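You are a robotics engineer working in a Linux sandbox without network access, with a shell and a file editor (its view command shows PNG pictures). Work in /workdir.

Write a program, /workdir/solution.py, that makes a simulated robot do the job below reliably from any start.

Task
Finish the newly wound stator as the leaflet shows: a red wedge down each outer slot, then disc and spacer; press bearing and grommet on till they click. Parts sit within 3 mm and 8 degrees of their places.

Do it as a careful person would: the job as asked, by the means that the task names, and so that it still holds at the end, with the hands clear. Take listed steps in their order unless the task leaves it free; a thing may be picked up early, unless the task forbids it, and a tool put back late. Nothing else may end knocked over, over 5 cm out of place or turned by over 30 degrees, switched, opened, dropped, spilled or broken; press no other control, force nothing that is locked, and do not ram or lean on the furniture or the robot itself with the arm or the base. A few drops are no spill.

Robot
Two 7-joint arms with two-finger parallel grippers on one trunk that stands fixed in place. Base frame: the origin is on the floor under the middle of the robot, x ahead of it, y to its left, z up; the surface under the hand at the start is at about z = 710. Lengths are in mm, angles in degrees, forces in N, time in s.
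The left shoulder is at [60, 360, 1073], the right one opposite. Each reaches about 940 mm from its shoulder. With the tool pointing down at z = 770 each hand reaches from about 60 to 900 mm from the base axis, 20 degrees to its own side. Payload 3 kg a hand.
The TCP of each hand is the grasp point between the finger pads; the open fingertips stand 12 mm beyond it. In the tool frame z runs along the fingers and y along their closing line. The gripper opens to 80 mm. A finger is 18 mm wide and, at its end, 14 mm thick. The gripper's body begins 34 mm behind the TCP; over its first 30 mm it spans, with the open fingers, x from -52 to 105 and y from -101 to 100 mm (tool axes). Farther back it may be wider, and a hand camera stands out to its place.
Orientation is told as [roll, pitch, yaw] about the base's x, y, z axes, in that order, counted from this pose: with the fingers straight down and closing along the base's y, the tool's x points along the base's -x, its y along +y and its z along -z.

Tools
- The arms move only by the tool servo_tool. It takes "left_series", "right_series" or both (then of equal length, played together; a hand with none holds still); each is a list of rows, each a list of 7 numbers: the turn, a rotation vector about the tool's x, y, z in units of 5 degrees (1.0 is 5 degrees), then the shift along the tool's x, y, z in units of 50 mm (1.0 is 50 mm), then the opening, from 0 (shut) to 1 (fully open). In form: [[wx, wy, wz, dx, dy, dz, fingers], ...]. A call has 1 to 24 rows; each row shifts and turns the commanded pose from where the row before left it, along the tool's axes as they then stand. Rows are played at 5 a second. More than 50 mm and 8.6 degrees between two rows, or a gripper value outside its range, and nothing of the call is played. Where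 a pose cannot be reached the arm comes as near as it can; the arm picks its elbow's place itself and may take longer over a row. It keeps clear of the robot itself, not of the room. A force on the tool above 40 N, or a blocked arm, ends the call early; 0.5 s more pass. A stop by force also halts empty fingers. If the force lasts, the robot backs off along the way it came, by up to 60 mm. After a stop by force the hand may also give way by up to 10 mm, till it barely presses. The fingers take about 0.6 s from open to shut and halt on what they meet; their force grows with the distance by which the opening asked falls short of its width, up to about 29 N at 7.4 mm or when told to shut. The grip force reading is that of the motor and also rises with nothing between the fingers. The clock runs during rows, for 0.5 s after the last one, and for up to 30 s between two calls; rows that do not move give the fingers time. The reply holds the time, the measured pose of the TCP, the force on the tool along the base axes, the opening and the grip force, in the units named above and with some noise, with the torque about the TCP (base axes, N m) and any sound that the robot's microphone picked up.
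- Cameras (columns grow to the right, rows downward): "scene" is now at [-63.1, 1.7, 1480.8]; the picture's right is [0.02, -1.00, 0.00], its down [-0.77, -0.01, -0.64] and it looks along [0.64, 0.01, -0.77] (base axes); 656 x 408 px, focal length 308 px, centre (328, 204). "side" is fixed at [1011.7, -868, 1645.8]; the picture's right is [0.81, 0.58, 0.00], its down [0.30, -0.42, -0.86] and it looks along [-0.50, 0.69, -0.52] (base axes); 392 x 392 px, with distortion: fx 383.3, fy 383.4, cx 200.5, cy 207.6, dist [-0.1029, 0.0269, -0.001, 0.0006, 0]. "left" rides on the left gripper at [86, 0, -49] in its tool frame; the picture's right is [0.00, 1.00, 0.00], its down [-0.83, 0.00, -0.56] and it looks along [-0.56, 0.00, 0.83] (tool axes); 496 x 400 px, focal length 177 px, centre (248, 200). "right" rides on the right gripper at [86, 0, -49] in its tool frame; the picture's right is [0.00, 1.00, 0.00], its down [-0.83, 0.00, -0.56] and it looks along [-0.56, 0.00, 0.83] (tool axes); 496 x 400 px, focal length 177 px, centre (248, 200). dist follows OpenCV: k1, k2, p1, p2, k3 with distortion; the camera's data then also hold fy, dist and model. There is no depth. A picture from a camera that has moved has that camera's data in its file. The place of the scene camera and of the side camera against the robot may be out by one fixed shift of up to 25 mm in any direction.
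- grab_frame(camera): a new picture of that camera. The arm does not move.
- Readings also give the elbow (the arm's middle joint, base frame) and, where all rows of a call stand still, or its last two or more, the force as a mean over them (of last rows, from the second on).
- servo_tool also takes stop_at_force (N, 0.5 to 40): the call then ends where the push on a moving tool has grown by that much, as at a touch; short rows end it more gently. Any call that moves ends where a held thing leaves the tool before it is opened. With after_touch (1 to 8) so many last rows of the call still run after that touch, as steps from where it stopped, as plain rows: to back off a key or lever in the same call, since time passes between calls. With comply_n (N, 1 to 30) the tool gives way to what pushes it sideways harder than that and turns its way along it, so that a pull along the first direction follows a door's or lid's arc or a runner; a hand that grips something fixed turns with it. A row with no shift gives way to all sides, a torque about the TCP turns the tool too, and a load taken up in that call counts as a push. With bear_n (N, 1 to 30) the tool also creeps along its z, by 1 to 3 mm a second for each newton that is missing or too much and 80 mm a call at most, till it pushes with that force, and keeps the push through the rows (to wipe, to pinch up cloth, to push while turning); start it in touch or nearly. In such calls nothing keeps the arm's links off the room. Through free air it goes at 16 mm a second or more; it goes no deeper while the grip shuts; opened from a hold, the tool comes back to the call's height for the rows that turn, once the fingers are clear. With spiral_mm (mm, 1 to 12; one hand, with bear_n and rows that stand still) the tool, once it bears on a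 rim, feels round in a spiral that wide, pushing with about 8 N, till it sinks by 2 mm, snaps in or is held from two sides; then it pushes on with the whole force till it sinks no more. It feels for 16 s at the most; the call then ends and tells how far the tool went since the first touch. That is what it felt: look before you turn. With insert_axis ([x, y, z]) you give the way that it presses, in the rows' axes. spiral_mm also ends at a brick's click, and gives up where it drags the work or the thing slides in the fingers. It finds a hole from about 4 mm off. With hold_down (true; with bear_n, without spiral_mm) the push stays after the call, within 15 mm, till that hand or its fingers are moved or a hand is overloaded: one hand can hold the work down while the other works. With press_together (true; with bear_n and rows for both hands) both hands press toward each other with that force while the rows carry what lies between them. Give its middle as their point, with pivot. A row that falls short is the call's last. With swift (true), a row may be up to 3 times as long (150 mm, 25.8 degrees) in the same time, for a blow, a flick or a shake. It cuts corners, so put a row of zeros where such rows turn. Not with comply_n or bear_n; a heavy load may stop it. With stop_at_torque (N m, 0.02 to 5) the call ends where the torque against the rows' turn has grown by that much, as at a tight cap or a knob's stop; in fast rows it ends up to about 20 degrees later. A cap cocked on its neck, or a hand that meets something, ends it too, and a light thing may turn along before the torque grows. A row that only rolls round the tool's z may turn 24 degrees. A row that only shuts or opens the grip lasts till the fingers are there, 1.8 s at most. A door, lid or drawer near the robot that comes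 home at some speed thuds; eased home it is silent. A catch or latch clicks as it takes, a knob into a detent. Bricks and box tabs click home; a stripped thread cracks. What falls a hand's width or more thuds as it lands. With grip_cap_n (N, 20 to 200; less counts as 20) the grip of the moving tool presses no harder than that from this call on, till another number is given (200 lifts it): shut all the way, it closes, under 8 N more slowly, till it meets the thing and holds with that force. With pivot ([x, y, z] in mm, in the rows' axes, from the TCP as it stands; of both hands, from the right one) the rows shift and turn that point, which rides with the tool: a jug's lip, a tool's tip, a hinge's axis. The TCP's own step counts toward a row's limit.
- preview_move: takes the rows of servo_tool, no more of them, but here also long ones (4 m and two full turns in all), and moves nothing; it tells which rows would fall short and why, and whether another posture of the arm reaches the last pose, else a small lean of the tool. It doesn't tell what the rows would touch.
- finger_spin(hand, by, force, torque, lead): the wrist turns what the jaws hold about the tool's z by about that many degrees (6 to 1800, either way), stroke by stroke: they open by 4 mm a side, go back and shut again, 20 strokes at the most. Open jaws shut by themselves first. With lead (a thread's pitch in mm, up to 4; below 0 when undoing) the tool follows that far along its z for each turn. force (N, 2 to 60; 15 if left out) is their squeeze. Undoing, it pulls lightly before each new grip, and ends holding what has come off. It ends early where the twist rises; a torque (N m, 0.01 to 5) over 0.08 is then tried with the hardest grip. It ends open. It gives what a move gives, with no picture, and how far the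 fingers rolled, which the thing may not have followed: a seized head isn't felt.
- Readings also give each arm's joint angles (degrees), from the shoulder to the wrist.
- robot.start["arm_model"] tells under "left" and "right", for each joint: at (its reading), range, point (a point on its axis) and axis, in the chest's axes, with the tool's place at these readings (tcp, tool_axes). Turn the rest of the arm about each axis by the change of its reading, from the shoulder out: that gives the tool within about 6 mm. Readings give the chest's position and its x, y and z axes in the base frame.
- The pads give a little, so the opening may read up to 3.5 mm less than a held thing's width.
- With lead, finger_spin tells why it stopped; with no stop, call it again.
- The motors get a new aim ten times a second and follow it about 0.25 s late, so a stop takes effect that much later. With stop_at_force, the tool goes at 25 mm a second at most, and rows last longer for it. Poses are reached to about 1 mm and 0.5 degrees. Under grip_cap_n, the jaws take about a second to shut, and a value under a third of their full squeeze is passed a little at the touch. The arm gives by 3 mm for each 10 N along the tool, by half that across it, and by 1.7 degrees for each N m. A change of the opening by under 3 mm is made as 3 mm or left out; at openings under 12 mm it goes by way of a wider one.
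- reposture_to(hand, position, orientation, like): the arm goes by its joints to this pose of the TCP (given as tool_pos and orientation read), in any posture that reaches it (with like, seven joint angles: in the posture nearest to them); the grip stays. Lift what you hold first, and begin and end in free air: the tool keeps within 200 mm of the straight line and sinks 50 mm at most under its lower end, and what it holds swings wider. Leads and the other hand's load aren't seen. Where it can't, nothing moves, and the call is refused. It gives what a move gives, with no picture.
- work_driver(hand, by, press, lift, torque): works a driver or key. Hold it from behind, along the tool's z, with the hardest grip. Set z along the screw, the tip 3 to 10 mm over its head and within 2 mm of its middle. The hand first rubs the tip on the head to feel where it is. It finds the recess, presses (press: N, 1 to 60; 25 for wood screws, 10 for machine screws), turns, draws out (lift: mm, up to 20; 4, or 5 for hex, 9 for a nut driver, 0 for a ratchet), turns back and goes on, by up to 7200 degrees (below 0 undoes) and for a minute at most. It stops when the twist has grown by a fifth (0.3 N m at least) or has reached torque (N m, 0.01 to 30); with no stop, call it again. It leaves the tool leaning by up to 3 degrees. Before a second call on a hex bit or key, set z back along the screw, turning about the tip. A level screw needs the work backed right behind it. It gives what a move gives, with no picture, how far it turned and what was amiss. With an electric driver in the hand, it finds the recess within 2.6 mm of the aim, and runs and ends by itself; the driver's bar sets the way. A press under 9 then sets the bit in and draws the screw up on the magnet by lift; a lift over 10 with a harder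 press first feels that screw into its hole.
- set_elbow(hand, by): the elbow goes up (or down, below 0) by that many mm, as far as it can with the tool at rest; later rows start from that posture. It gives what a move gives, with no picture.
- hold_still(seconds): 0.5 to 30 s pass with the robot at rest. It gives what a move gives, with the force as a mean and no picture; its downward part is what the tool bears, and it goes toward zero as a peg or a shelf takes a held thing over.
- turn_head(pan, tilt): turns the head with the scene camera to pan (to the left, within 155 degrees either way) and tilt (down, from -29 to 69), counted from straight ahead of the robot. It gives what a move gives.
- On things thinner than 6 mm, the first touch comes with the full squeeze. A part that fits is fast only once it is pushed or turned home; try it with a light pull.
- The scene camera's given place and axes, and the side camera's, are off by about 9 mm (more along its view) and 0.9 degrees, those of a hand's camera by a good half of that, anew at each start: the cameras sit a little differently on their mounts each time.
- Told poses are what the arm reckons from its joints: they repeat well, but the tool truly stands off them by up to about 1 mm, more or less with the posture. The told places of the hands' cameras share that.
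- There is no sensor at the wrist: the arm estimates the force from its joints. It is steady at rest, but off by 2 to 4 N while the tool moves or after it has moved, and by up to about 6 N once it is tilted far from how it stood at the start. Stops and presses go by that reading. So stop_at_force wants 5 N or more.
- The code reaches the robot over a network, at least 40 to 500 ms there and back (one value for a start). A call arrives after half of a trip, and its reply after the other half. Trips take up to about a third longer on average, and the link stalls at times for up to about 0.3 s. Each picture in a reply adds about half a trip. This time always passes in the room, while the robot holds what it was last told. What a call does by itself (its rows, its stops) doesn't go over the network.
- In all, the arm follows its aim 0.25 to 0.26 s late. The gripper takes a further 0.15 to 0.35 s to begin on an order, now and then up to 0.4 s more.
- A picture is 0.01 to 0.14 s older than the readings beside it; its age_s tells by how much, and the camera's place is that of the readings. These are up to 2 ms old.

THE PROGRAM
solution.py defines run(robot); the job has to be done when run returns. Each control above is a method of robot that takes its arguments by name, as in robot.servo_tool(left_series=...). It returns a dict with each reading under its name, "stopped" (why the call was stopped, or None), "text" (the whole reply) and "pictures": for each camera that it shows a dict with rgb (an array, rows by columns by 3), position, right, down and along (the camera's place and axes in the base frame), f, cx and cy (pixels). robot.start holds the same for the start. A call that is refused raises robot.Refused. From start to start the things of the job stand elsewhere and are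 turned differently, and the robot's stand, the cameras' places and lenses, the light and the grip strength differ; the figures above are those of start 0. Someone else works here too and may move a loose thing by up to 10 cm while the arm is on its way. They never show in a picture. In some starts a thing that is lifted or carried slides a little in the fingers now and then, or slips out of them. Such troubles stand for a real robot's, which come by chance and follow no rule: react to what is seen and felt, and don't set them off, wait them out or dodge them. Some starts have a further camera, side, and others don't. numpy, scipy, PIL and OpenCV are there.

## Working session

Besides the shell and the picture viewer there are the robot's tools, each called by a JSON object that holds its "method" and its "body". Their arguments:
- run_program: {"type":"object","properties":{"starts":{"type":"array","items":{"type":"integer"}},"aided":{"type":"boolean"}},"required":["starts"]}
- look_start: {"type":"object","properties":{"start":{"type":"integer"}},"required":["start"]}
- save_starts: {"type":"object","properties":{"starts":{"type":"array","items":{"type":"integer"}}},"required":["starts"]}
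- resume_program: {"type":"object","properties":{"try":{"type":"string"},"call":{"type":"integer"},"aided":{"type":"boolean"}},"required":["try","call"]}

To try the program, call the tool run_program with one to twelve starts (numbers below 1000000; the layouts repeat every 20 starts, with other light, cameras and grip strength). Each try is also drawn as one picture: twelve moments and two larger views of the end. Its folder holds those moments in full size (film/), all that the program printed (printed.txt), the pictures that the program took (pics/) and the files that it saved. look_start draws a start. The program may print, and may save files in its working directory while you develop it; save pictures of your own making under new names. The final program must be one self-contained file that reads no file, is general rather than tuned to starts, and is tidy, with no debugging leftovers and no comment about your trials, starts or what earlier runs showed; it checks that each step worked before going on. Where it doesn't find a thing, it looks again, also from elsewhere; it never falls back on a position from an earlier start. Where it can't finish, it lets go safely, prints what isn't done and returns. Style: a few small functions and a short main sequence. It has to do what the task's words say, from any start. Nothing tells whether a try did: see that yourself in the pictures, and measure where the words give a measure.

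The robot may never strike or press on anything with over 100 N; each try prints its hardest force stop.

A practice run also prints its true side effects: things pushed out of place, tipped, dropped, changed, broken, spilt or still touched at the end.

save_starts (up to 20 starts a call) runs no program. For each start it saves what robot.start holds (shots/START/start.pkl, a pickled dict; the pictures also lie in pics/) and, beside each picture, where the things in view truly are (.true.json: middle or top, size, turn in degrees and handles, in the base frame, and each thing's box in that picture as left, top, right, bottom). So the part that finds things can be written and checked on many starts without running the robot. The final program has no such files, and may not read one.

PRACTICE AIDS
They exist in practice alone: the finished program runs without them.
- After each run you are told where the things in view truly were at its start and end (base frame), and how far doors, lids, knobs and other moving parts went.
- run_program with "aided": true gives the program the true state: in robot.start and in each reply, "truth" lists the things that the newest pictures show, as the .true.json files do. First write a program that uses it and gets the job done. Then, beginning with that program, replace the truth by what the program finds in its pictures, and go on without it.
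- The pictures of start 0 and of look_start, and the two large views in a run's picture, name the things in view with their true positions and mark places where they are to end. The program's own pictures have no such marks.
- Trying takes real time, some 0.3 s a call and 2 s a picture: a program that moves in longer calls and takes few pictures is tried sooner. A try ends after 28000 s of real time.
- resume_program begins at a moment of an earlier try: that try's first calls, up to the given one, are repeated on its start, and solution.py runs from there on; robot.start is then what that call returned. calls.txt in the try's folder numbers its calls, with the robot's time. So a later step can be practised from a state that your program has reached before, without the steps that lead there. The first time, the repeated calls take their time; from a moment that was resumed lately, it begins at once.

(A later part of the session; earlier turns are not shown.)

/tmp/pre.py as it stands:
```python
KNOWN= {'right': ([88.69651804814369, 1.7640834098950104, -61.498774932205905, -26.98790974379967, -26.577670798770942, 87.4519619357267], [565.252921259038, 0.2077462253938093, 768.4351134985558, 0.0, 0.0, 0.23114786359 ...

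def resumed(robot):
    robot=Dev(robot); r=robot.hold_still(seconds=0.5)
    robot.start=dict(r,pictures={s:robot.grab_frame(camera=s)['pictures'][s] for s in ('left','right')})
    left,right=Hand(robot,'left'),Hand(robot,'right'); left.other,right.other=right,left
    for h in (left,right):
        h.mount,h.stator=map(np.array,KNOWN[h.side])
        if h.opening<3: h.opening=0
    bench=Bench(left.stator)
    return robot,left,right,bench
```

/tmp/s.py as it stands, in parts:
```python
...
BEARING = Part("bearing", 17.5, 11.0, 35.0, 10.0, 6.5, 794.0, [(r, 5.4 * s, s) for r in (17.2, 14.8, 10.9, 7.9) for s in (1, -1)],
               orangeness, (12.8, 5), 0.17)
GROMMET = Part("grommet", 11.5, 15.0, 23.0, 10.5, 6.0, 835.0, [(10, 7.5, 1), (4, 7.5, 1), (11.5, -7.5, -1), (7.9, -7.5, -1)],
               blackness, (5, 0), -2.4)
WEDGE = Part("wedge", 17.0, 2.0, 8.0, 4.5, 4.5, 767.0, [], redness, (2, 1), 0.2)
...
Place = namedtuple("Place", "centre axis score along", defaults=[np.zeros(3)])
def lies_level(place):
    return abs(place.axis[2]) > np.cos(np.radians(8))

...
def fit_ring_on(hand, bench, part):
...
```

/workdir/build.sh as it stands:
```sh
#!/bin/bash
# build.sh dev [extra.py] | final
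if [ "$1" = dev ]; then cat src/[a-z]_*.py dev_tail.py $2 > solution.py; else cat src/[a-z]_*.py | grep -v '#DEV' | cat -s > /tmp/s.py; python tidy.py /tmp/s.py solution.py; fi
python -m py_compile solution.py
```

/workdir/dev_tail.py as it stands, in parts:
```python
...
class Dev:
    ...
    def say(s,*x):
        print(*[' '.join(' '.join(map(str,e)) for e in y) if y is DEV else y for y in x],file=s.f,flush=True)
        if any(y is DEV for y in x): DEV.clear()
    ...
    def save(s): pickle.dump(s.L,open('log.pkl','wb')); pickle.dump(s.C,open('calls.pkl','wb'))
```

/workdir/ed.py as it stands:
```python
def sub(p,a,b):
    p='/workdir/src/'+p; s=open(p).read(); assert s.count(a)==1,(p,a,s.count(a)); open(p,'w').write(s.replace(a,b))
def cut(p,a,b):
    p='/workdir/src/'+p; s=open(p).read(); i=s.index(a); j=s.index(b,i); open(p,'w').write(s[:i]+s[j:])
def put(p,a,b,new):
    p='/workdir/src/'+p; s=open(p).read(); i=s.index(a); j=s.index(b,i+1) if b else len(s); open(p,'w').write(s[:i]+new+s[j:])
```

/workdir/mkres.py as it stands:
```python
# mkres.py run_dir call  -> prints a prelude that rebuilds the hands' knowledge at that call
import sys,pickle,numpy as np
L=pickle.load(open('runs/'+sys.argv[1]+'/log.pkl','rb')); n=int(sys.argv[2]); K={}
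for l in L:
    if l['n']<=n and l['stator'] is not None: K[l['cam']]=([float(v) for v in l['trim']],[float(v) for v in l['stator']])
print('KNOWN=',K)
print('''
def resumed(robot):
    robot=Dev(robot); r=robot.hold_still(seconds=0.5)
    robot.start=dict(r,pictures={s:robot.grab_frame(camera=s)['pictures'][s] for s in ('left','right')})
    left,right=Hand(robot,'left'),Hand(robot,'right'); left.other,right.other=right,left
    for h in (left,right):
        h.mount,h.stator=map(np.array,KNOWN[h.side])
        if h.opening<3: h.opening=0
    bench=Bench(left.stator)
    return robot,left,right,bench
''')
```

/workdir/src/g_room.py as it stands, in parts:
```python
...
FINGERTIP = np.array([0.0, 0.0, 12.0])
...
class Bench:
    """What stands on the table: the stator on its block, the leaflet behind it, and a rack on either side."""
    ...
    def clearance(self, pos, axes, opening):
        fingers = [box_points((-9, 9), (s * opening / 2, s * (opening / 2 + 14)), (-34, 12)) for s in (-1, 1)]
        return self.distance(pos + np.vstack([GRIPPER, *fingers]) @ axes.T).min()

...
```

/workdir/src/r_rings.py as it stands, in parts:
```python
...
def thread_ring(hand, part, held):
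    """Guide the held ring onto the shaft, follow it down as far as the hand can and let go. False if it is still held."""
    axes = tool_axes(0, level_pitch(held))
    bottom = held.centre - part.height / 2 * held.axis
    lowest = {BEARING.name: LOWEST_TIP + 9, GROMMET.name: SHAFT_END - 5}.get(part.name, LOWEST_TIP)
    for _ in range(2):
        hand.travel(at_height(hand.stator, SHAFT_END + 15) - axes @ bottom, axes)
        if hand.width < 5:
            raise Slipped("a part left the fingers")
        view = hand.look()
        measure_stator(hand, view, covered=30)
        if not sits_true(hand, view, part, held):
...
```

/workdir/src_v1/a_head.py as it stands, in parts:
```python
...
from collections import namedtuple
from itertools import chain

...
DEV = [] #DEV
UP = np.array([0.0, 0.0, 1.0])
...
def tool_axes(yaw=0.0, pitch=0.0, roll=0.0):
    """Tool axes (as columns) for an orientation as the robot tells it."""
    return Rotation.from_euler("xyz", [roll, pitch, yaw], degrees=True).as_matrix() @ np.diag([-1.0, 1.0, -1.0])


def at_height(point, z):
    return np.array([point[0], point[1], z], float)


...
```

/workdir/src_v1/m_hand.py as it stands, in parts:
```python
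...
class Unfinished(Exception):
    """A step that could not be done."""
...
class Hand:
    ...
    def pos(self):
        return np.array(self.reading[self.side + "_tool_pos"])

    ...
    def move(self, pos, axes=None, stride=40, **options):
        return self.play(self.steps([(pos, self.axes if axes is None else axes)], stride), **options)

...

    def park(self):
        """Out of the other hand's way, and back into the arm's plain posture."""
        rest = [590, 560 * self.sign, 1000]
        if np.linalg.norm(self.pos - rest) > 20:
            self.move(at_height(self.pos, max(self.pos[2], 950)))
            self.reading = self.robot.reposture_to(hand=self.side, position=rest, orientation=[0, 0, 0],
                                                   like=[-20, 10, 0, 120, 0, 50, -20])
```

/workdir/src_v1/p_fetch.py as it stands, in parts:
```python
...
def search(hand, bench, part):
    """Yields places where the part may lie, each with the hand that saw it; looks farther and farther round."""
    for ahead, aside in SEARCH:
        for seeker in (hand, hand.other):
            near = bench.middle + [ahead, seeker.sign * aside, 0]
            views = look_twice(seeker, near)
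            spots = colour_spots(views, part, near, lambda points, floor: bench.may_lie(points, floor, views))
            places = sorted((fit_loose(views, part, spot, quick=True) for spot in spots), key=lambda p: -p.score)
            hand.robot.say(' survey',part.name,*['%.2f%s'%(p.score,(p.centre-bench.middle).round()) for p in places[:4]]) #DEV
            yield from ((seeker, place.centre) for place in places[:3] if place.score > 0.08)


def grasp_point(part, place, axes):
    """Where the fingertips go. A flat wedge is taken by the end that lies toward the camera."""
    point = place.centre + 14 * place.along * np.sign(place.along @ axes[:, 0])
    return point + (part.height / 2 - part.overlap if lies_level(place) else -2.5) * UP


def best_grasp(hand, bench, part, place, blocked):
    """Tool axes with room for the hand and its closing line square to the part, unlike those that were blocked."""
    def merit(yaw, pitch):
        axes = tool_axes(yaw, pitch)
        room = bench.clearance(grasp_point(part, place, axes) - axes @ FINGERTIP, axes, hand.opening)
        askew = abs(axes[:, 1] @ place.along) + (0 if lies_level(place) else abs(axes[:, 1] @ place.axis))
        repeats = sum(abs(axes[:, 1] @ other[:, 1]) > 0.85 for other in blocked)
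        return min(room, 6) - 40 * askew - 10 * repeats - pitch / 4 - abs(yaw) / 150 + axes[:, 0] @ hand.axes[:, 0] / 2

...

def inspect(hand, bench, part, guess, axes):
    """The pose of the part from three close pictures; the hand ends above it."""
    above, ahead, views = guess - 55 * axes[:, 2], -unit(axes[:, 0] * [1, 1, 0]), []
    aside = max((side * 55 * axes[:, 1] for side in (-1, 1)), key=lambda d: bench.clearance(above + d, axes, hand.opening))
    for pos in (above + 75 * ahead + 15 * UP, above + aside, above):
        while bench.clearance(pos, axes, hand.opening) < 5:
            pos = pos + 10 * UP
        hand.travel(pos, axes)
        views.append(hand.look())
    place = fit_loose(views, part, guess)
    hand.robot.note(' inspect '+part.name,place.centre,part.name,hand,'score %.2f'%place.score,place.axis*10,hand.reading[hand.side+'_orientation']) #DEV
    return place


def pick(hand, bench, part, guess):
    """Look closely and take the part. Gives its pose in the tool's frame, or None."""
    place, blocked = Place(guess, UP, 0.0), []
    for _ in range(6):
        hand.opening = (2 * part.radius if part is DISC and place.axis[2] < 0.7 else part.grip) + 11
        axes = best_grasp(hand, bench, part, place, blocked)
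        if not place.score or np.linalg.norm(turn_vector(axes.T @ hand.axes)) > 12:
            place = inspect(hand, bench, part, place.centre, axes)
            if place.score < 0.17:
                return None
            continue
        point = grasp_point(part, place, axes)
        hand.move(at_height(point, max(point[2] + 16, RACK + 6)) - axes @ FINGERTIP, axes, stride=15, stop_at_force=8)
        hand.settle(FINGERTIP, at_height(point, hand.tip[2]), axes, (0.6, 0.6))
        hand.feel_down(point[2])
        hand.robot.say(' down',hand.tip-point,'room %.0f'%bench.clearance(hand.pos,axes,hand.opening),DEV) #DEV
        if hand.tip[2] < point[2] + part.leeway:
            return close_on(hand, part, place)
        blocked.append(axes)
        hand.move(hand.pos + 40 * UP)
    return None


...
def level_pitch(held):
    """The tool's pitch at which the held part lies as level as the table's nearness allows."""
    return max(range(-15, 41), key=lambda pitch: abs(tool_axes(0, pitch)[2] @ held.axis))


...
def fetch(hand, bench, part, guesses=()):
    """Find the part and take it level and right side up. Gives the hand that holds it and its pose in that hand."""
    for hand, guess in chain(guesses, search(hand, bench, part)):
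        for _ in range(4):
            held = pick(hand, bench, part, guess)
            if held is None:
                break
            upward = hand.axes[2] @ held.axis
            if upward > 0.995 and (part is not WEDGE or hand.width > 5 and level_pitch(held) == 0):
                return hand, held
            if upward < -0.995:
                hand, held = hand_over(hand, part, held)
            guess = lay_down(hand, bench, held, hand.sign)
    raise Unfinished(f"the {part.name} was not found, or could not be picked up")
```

```bash
cd /workdir && python - <<'E'
from ed import *
put('m_hand.py','    def park(self):',None,'''    def park(self):
        """Out of the other hand's way, and back into the arm's plain posture."""
        rest = [590, 560 * self.sign, 1000]
        if np.linalg.norm(self.pos - rest) < 20:
            return
        for _ in range(5):
            self.move(at_height(self.pos, max(self.pos[2], 950)))
            try:
                self.reading = self.robot.reposture_to(hand=self.side, position=rest, orientation=[0, 0, 0],
                                                       like=[-20, 10, 0, 120, 0, 50, -20])
                return
            except self.robot.Refused:   # no way from this posture, so go part of it by rows
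                self.robot.say('PARK REFUSED',self.pos,self.reading[self.side+'_joint angles']) #DEV
                self.move(self.pos + 0.4 * (rest - self.pos), tool_axes())
        raise Unfinished(f"the {self.side} arm found no way back to its rest")
''')
put('p_fetch.py','    def merit(yaw, pitch):','def inspect','''    def merit(choice):
        yaw, pitch, roll = choice
        axes = tool_axes(*choice)
        room = bench.clearance(grasp_point(part, place, axes) - axes @ FINGERTIP, axes, hand.opening)
        askew = abs(axes[:, 1] @ place.along) + (0 if lies_level(place) else abs(axes[:, 1] @ place.axis))
        repeats = sum(abs(axes[:, 1] @ other[:, 1]) > 0.85 for other in blocked)
        awkward = abs(pitch) / 4 + abs(roll) / 2.5 + abs(yaw) / 150 - axes[:, 0] @ hand.axes[:, 0] / 2
        return min(room, 6) - 40 * askew - 10 * repeats - awkward

    rolls = (0, -8, 8) if part is not WEDGE and lies_level(place) else (0,)
    return tool_axes(*max(product(-hand.sign * np.arange(-75, 101, 5), (0, 15, -15), rolls), key=merit))


''')
sub('a_head.py','from itertools import chain','from itertools import chain, product')
sub('p_fetch.py','''    place, blocked = Place(guess, UP, 0.0), []
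    for _ in range(6):''','''    place, blocked = Place(guess, UP, 0.0), []
    for _ in range(10):''')
sub('p_fetch.py','''            yield from ((seeker, place.centre) for place in places[:3] if place.score > 0.08)''',
'''            for place in places[:3]:
                if place.score > 0.08:
                    yield seeker if seeker.sign * (place.centre - bench.middle)[1] > -50 else seeker.other, place.centre''')
sub('p_fetch.py','each with the hand that saw it;','each with a hand that reaches it;')
sub('p_fetch.py','''            if upward > 0.995 and (part is not WEDGE or hand.width > 5 and level_pitch(held) == 0):''',
'''            if upward > 0.995 and level_pitch(held) == 0 and hand.width > 5:''')
sub('p_fetch.py','''"""Find the part and take it level and right side up. Gives the hand that holds it and its pose in that hand."""''',
'''"""Find the part and take it straight and right side up, if need be by way of the free table.

    Gives the hand that holds it and its pose in that hand."""''')
sub('r_rings.py','    axes = tool_axes(0, level_pitch(held))\n','    axes = tool_axes()\n')
E
cat > t39.py <<'E'
from dv import *
class H: pass
b=Bench(np.zeros(3)); b.racks={-1:(np.array([-62,-198,0.]),4.0)}
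h=H(); h.sign=-1; h.axes=tool_axes()
for part,z in ((GROMMET,725.5),(BEARING,723.5)):
  h.opening=part.grip+11
  print(part.name)
  for y in (-95,-100,-110,-120,-135):
    o=[]
    for x in (-20,0,20,31,45,60,80):
        pl=Place(np.array([x,y,z]),UP,1.0); t=time.time()
        ax=best_grasp(h,b,part,pl,[]); e=Rotation.from_matrix(ax@np.diag([-1,1,-1.])).as_euler('xyz',degrees=True)
        o.append('%4.0f %3.0f %2.0f|%4.1f '%(e[2],e[1],e[0],min(9.9,b.clearance(grasp_point(part,pl,ax)-ax@FINGERTIP,ax,h.opening))))
    print('%4d'%y,*o)
print(time.time()-t)
E
./py.sh t39.py
```

```text
grommet
 -95  -75  15  0| 6.0   -65  15  0| 4.0    80 -15  0| 4.2   -50   0  0|-1.8   -45   0  0|-3.3   -30   0  0|-2.3    -5   0  0| 0.3 
-100  -65  15  0| 4.7   -60  15  0| 6.9    65 -15  0| 4.2    65 -15  0| 3.6   -30   0  0|-1.5   -30   0  0|-1.5    -5   0  0| 0.3 
-110   35 -15 -0| 6.2   -50  15  0| 9.4   -35  15 -0| 6.2   -30  15  0| 8.5   -20  15 -0| 6.6   -20   0  8| 5.4    -5   0  0| 0.3 
-120   40   0  0| 6.6    50   0  0| 6.0    60   0  0| 8.0   -30  15  0| 9.9   -25   0  0| 3.8   -20   0  0| 6.2    -5   0  0| 0.3 
-135   35   0  0| 7.8   -45   0  0| 9.5   -35   0  0| 7.8   -30   0  0| 8.3   -25   0  0| 9.9   -15   0  0| 8.2   -15 -15  0| 5.3 
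bearing
 -95   80 -15  0| 2.1   -70  15  0| 2.8    65 -15  0| 0.7    65 -15  0|-0.4   -45   0  0|-5.2   -30   0  0|-5.0    -5   0  0|-1.4 
-100   60 -15  0| 2.6   -65  15  0| 4.7   -65  15  8| 6.1    65 -15  0| 1.9   -40   0  0|-5.0   -25   0  0|-5.0    -5   0  0|-1.4 
-110   40 -15 -0| 6.1   -50  15  0| 6.9   -40  15 -0| 6.1   -35  15 -0| 4.7   -25  15 -0| 2.8   -15   0  0| 0.4    -5   0  0|-1.4 
-120   40   0  0| 6.5    50   0  0| 6.0    60   0  0| 7.2   -30  15  0| 9.9   -25   0  0| 3.8   -20   0  0| 6.2    -5   0  0|-1.4 
-135   35   0  0| 7.5   -45   0  0| 9.5   -35   0  0| 7.8   -30   0  0| 8.3   -25   0  0| 9.9   -15   0  0| 8.2     0   0  0|-0.4 
0.1217794418334961
```

```bash
cd /workdir && python - <<'E'
from ed import *
sub('p_fetch.py','level_pitch(held) == 0 and','abs(level_pitch(held)) < 3 and')
E
cat > exp/x7.py <<'E'
def run(robot):
    robot,left,right,bench=resumed(robot)
    try:
        right.opening=0
        robot.say(right.pos,right.reading['right_joint angles'])
        right.park()
        robot.say(right.pos,right.reading['right_joint angles'],right.width)
    finally: robot.save()
E
python mkres.py 032_start155 106 > /tmp/pre.py; ./build.sh dev "/tmp/pre.py exp/x7.py"
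```

```text
(no output)
```

{"method": "resume_program", "body": {"try": "031_start155", "call": 107, "aided": true}}

```text
start 155: the program ran to its end; ended at 172 s after 5 calls; force stops 0; side effects: wedge is still touched; picture: runs/036_start155/film.png
truly, at the start (base frame, mm): long red wedge middle [463.0, -220.0, 735.0], turned -90.0 degrees; long red wedge middle [463.0, 116.0, 735.0], turned -90.0 degrees; long red wedge middle [463.0, 84.0, 735.0], turned -90.0 degrees; long red wedge middle [463.0, 52.0, 735.0], turned -90.0 degrees; long red wedge middle [463.0, 20.0, 735.0], turned -90.0 degrees; long red wedge middle [463.0, -380.0, 735.0], turned -90.0 degrees; green insulating disc middle [547.0, 145.0, 731.0], turned -90.0 degrees; brass spacer middle [572.0, 14.0, 723.0], turned -73.0 degrees; orange sealed bearing middle [531.0, -361.0, 723.0], turned -148.0 degrees; black grommet middle [517.0, -307.0, 725.0], turned 178.0 degrees; wedge and bearing board middle [515.0, -300.0, 720.0], turned -90.0 degrees; newly wound stator middle [515.0, -100.0, 781.0], turned -90.0 degrees; stator leaflet middle [706.0, -48.0, 844.0], turned -90.0 degrees; wedging block middle [515.0, -100.0, 730.0], turned -90.0 degrees; wedge and disc board middle [515.0, 100.0, 720.0], turned -90.0 degrees; copper wire middle [630.0, 383.0, 718.0]
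truly, at the end (base frame, mm): long red wedge middle [463.0, -316.0, 735.0], turned -90.0 degrees; long red wedge middle [463.0, -348.0, 735.0], turned -90.0 degrees; long red wedge middle [590.0, -560.0, 985.0], turned -90.0 degrees; long red wedge middle [463.0, -380.0, 735.0], turned -90.0 degrees; green insulating disc middle [547.0, 145.0, 731.0], turned -90.0 degrees; brass spacer middle [572.0, 14.0, 723.0], turned -73.0 degrees; orange sealed bearing middle [531.0, -361.0, 723.0], turned -148.0 degrees; black grommet middle [517.0, -307.0, 725.0], turned 178.0 degrees; copper wire middle [630.0, 383.0, 718.0]; wedge and bearing board middle [515.0, -300.0, 720.0], turned -90.0 degrees; wire spool middle [350.0, 844.0, 785.0], turned -90.0 degrees
```

```bash
cd /workdir && cat runs/036_start155/notes.txt | cut -c1-220; cat > exp/x8.py <<'E'
def run(robot):
    robot,left,right,bench=resumed(robot)
    try:
        bench.racks={-1:(np.array([505,-199,735.]),4.0),1:(np.array([503,197,735.]),-1.0)}
        fit_ring_on(right,bench,GROMMET); right.park()
    finally: robot.save()
E
python mkres.py 032_start159 445 > /tmp/pre.py; ./build.sh dev "/tmp/pre.py exp/x8.py"
```

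```text
[502.9 -18.1 871.6] [-29.5, 98.6, 92.8, 127.2, -121.5, 113.9, 118.8]
[ 590.  -559.6  999.6] [-20.2, 7.6, -0.5, 120.0, 0.1, 52.3, -20.7] 1.4
```

{"method": "resume_program", "body": {"try": "032_start159", "call": 440, "aided": true}}

```text
start 159: the program ran to its end; ended at 876 s after 60 calls; force stops 0; side effects: none; picture: runs/037_start159/film.png
truly, at the start (base frame, mm): long red wedge middle [500.0, -119.0, 735.0], turned -86.0 degrees; long red wedge middle [503.0, 181.0, 735.0], turned -91.0 degrees; long red wedge middle [502.0, 149.0, 735.0], turned -91.0 degrees; long red wedge middle [502.0, 117.0, 735.0], turned -91.0 degrees; green insulating disc middle [589.0, 240.0, 731.0], turned -91.0 degrees; brass spacer middle [586.0, 145.0, 723.0], turned -91.0 degrees; orange sealed bearing middle [641.0, -202.0, 722.0], turned 161.0 degrees; black grommet middle [596.0, -100.0, 725.0], turned 2.0 degrees; wedge and disc board middle [556.0, 195.0, 720.0], turned -91.0 degrees; wedge and bearing board middle [557.0, -195.0, 720.0], turned -86.0 degrees; newly wound stator middle [565.0, 0.0, 781.0], turned -90.0 degrees; stator leaflet middle [756.0, 52.0, 844.0], turned -90.0 degrees; copper wire middle [680.0, 483.0, 718.0]; wedging block middle [565.0, 0.0, 730.0], turned -90.0 degrees
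truly, at the end (base frame, mm): green insulating disc middle [565.0, 0.0, 773.0], turned -92.0 degrees; orange sealed bearing middle [565.0, 0.0, 794.0], turned 153.0 degrees; black grommet middle [565.0, 0.0, 835.0], turned -63.0 degrees; copper wire middle [680.0, 483.0, 718.0]
truly, parts that move: red side cutters handle turns from 0 (shut) to 38 (open) degrees: -0 at the start, -0 to -0 on the way, -0 at the end
```

```bash
cd /workdir && ./build.sh final; cat runs/037_start159/notes.txt | cut -c1-220
```

```text
unused ['_', '__init__', 'run']
undefined []
long [] lines 1185
 survey grommet 0.66[ 31. -99. 727.] 0.01[ 57. -49. 753.] 0.00[ 79. -28. 723.] -0.05[ -5. -21. 779.]
 inspect grommet #13/4 [596.2 -99.8 725.3] true-seen [-1.2  0.8 -0.3] tilt 0 score 0.70 [-0.5  0.1 10. ] [0.1, 0.0, -40.3]
 inspect grommet #19/7 [596.2 -99.  725.4] true-seen [-1.2 -0.  -0.4] tilt 0 score 0.63 [-0.2 -0.3 10. ] [-0.1, -15.2, 64.9]
 down [0.6 0.3 0.6] room 2 settle 1
 grip 13.5 [-0.2  0.   9.7]
 laid [ 420.4 -150.7  715.1]
 inspect grommet #34/10 [ 419.3 -150.2  717.1] true-seen [-0.3 -0.8 -0.1] tilt 0 score 0.71 [-0. -0. 10.] [0.1, 0.1, 0.4]
 down [ 0.8 -0.2  0.1] room 40 settle 0
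 grip 13.8 [0.8 0.  9.3]
 held [ 3.3 -0.  -1.1] #40/11 [565.4   0.5 860.3] true-seen [-0.4  0.5  0.7] tilt 1 score -0.02 [ -4.2 -10.8  55.8] 13.8 [565.   -0.2 768.5   0.    0.    0.2] face 84
 lowered #47/12 [565.2   0.2 835.9] true-seen [-0.2 -0.2  0.1] tilt 3 [  0.1   0.4 828.4] 21.8 settle 4
 felt 0 0 [  0.1   0.2 843.5]
  bear 14 [0.7 0.6 0.8] [-3.1, -3.7, 12.5]
#56 ['heard: snap']
  bear 20 [ 0.5  0.4 -0.1] [-5.4, -5.6, 17.6]
```

```bash
cd /workdir && cat > exp/x7.py <<'E'
def run(robot):
    robot,left,right,bench=resumed(robot)
    try:
        right.opening=0
        robot.say(right.pos,right.reading['right_joint angles'])
        real=robot.r.reposture_to; count=[0]
        def once(**kw):
            count[0]+=1
            if count[0]==1:
                try: robot.r.reposture_to(hand='right',position=[3000,0,1000],orientation=[0,0,0])
                except robot.Refused as e: robot.say('refused',e); raise
            return real(**kw)
        robot.reposture_to=once
        right.park()
        robot.say(right.pos,right.reading['right_joint angles'],right.width)
    finally: robot.save()
E
python mkres.py 032_start155 106 > /tmp/pre.py; ./build.sh dev "/tmp/pre.py exp/x7.py"
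```

```text
(no output)
```

{"method": "resume_program", "body": {"try": "031_start155", "call": 108, "aided": true}}

```text
start 155: the program ran to its end; ended at 175 s after 8 calls; force stops 0; side effects: wedge is still touched; picture: runs/038_start155/film.png
truly, at the start (base frame, mm): long red wedge middle [463.0, -220.0, 735.0], turned -90.0 degrees; long red wedge middle [463.0, 116.0, 735.0], turned -90.0 degrees; long red wedge middle [463.0, 84.0, 735.0], turned -90.0 degrees; long red wedge middle [463.0, 52.0, 735.0], turned -90.0 degrees; long red wedge middle [463.0, 20.0, 735.0], turned -90.0 degrees; long red wedge middle [463.0, -380.0, 735.0], turned -90.0 degrees; green insulating disc middle [547.0, 145.0, 731.0], turned -90.0 degrees; brass spacer middle [572.0, 14.0, 723.0], turned -73.0 degrees; orange sealed bearing middle [531.0, -361.0, 723.0], turned -148.0 degrees; black grommet middle [517.0, -307.0, 725.0], turned 178.0 degrees; wedge and bearing board middle [515.0, -300.0, 720.0], turned -90.0 degrees; newly wound stator middle [515.0, -100.0, 781.0], turned -90.0 degrees; stator leaflet middle [706.0, -48.0, 844.0], turned -90.0 degrees; wedging block middle [515.0, -100.0, 730.0], turned -90.0 degrees; wedge and disc board middle [515.0, 100.0, 720.0], turned -90.0 degrees; copper wire middle [630.0, 383.0, 718.0]
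truly, at the end (base frame, mm): long red wedge middle [463.0, -316.0, 735.0], turned -90.0 degrees; long red wedge middle [463.0, -348.0, 735.0], turned -90.0 degrees; long red wedge middle [590.0, -561.0, 985.0], turned -90.0 degrees; long red wedge middle [463.0, -380.0, 735.0], turned -90.0 degrees; green insulating disc middle [547.0, 145.0, 731.0], turned -90.0 degrees; brass spacer middle [572.0, 14.0, 723.0], turned -73.0 degrees; orange sealed bearing middle [531.0, -361.0, 723.0], turned -148.0 degrees; black grommet middle [517.0, -307.0, 725.0], turned 178.0 degrees; copper wire middle [630.0, 383.0, 718.0]; wedge and bearing board middle [515.0, -300.0, 720.0], turned -90.0 degrees; wire spool middle [350.0, 844.0, 785.0], turned -90.0 degrees
```

```bash
cd /workdir && ./build.sh final; cat runs/038_start155/notes.txt | cut -c1-250
```

```text
unused ['_', '__init__', 'run']
undefined []
long [] lines 1185
[502.9 -18.2 949.2] [-28.3, 91.5, 100.5, 125.9, -111.6, 115.9, 118.5]
refused it found no way there; nothing moved
PARK REFUSED [502.9 -18.  950.3] [-28.4, 90.5, 100.3, 125.8, -110.8, 115.3, 118.8]
[ 589.7 -560.4 1000.1] [-25.4, 7.7, 4.8, 119.8, -0.7, 52.7, -20.5] 1.4
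```

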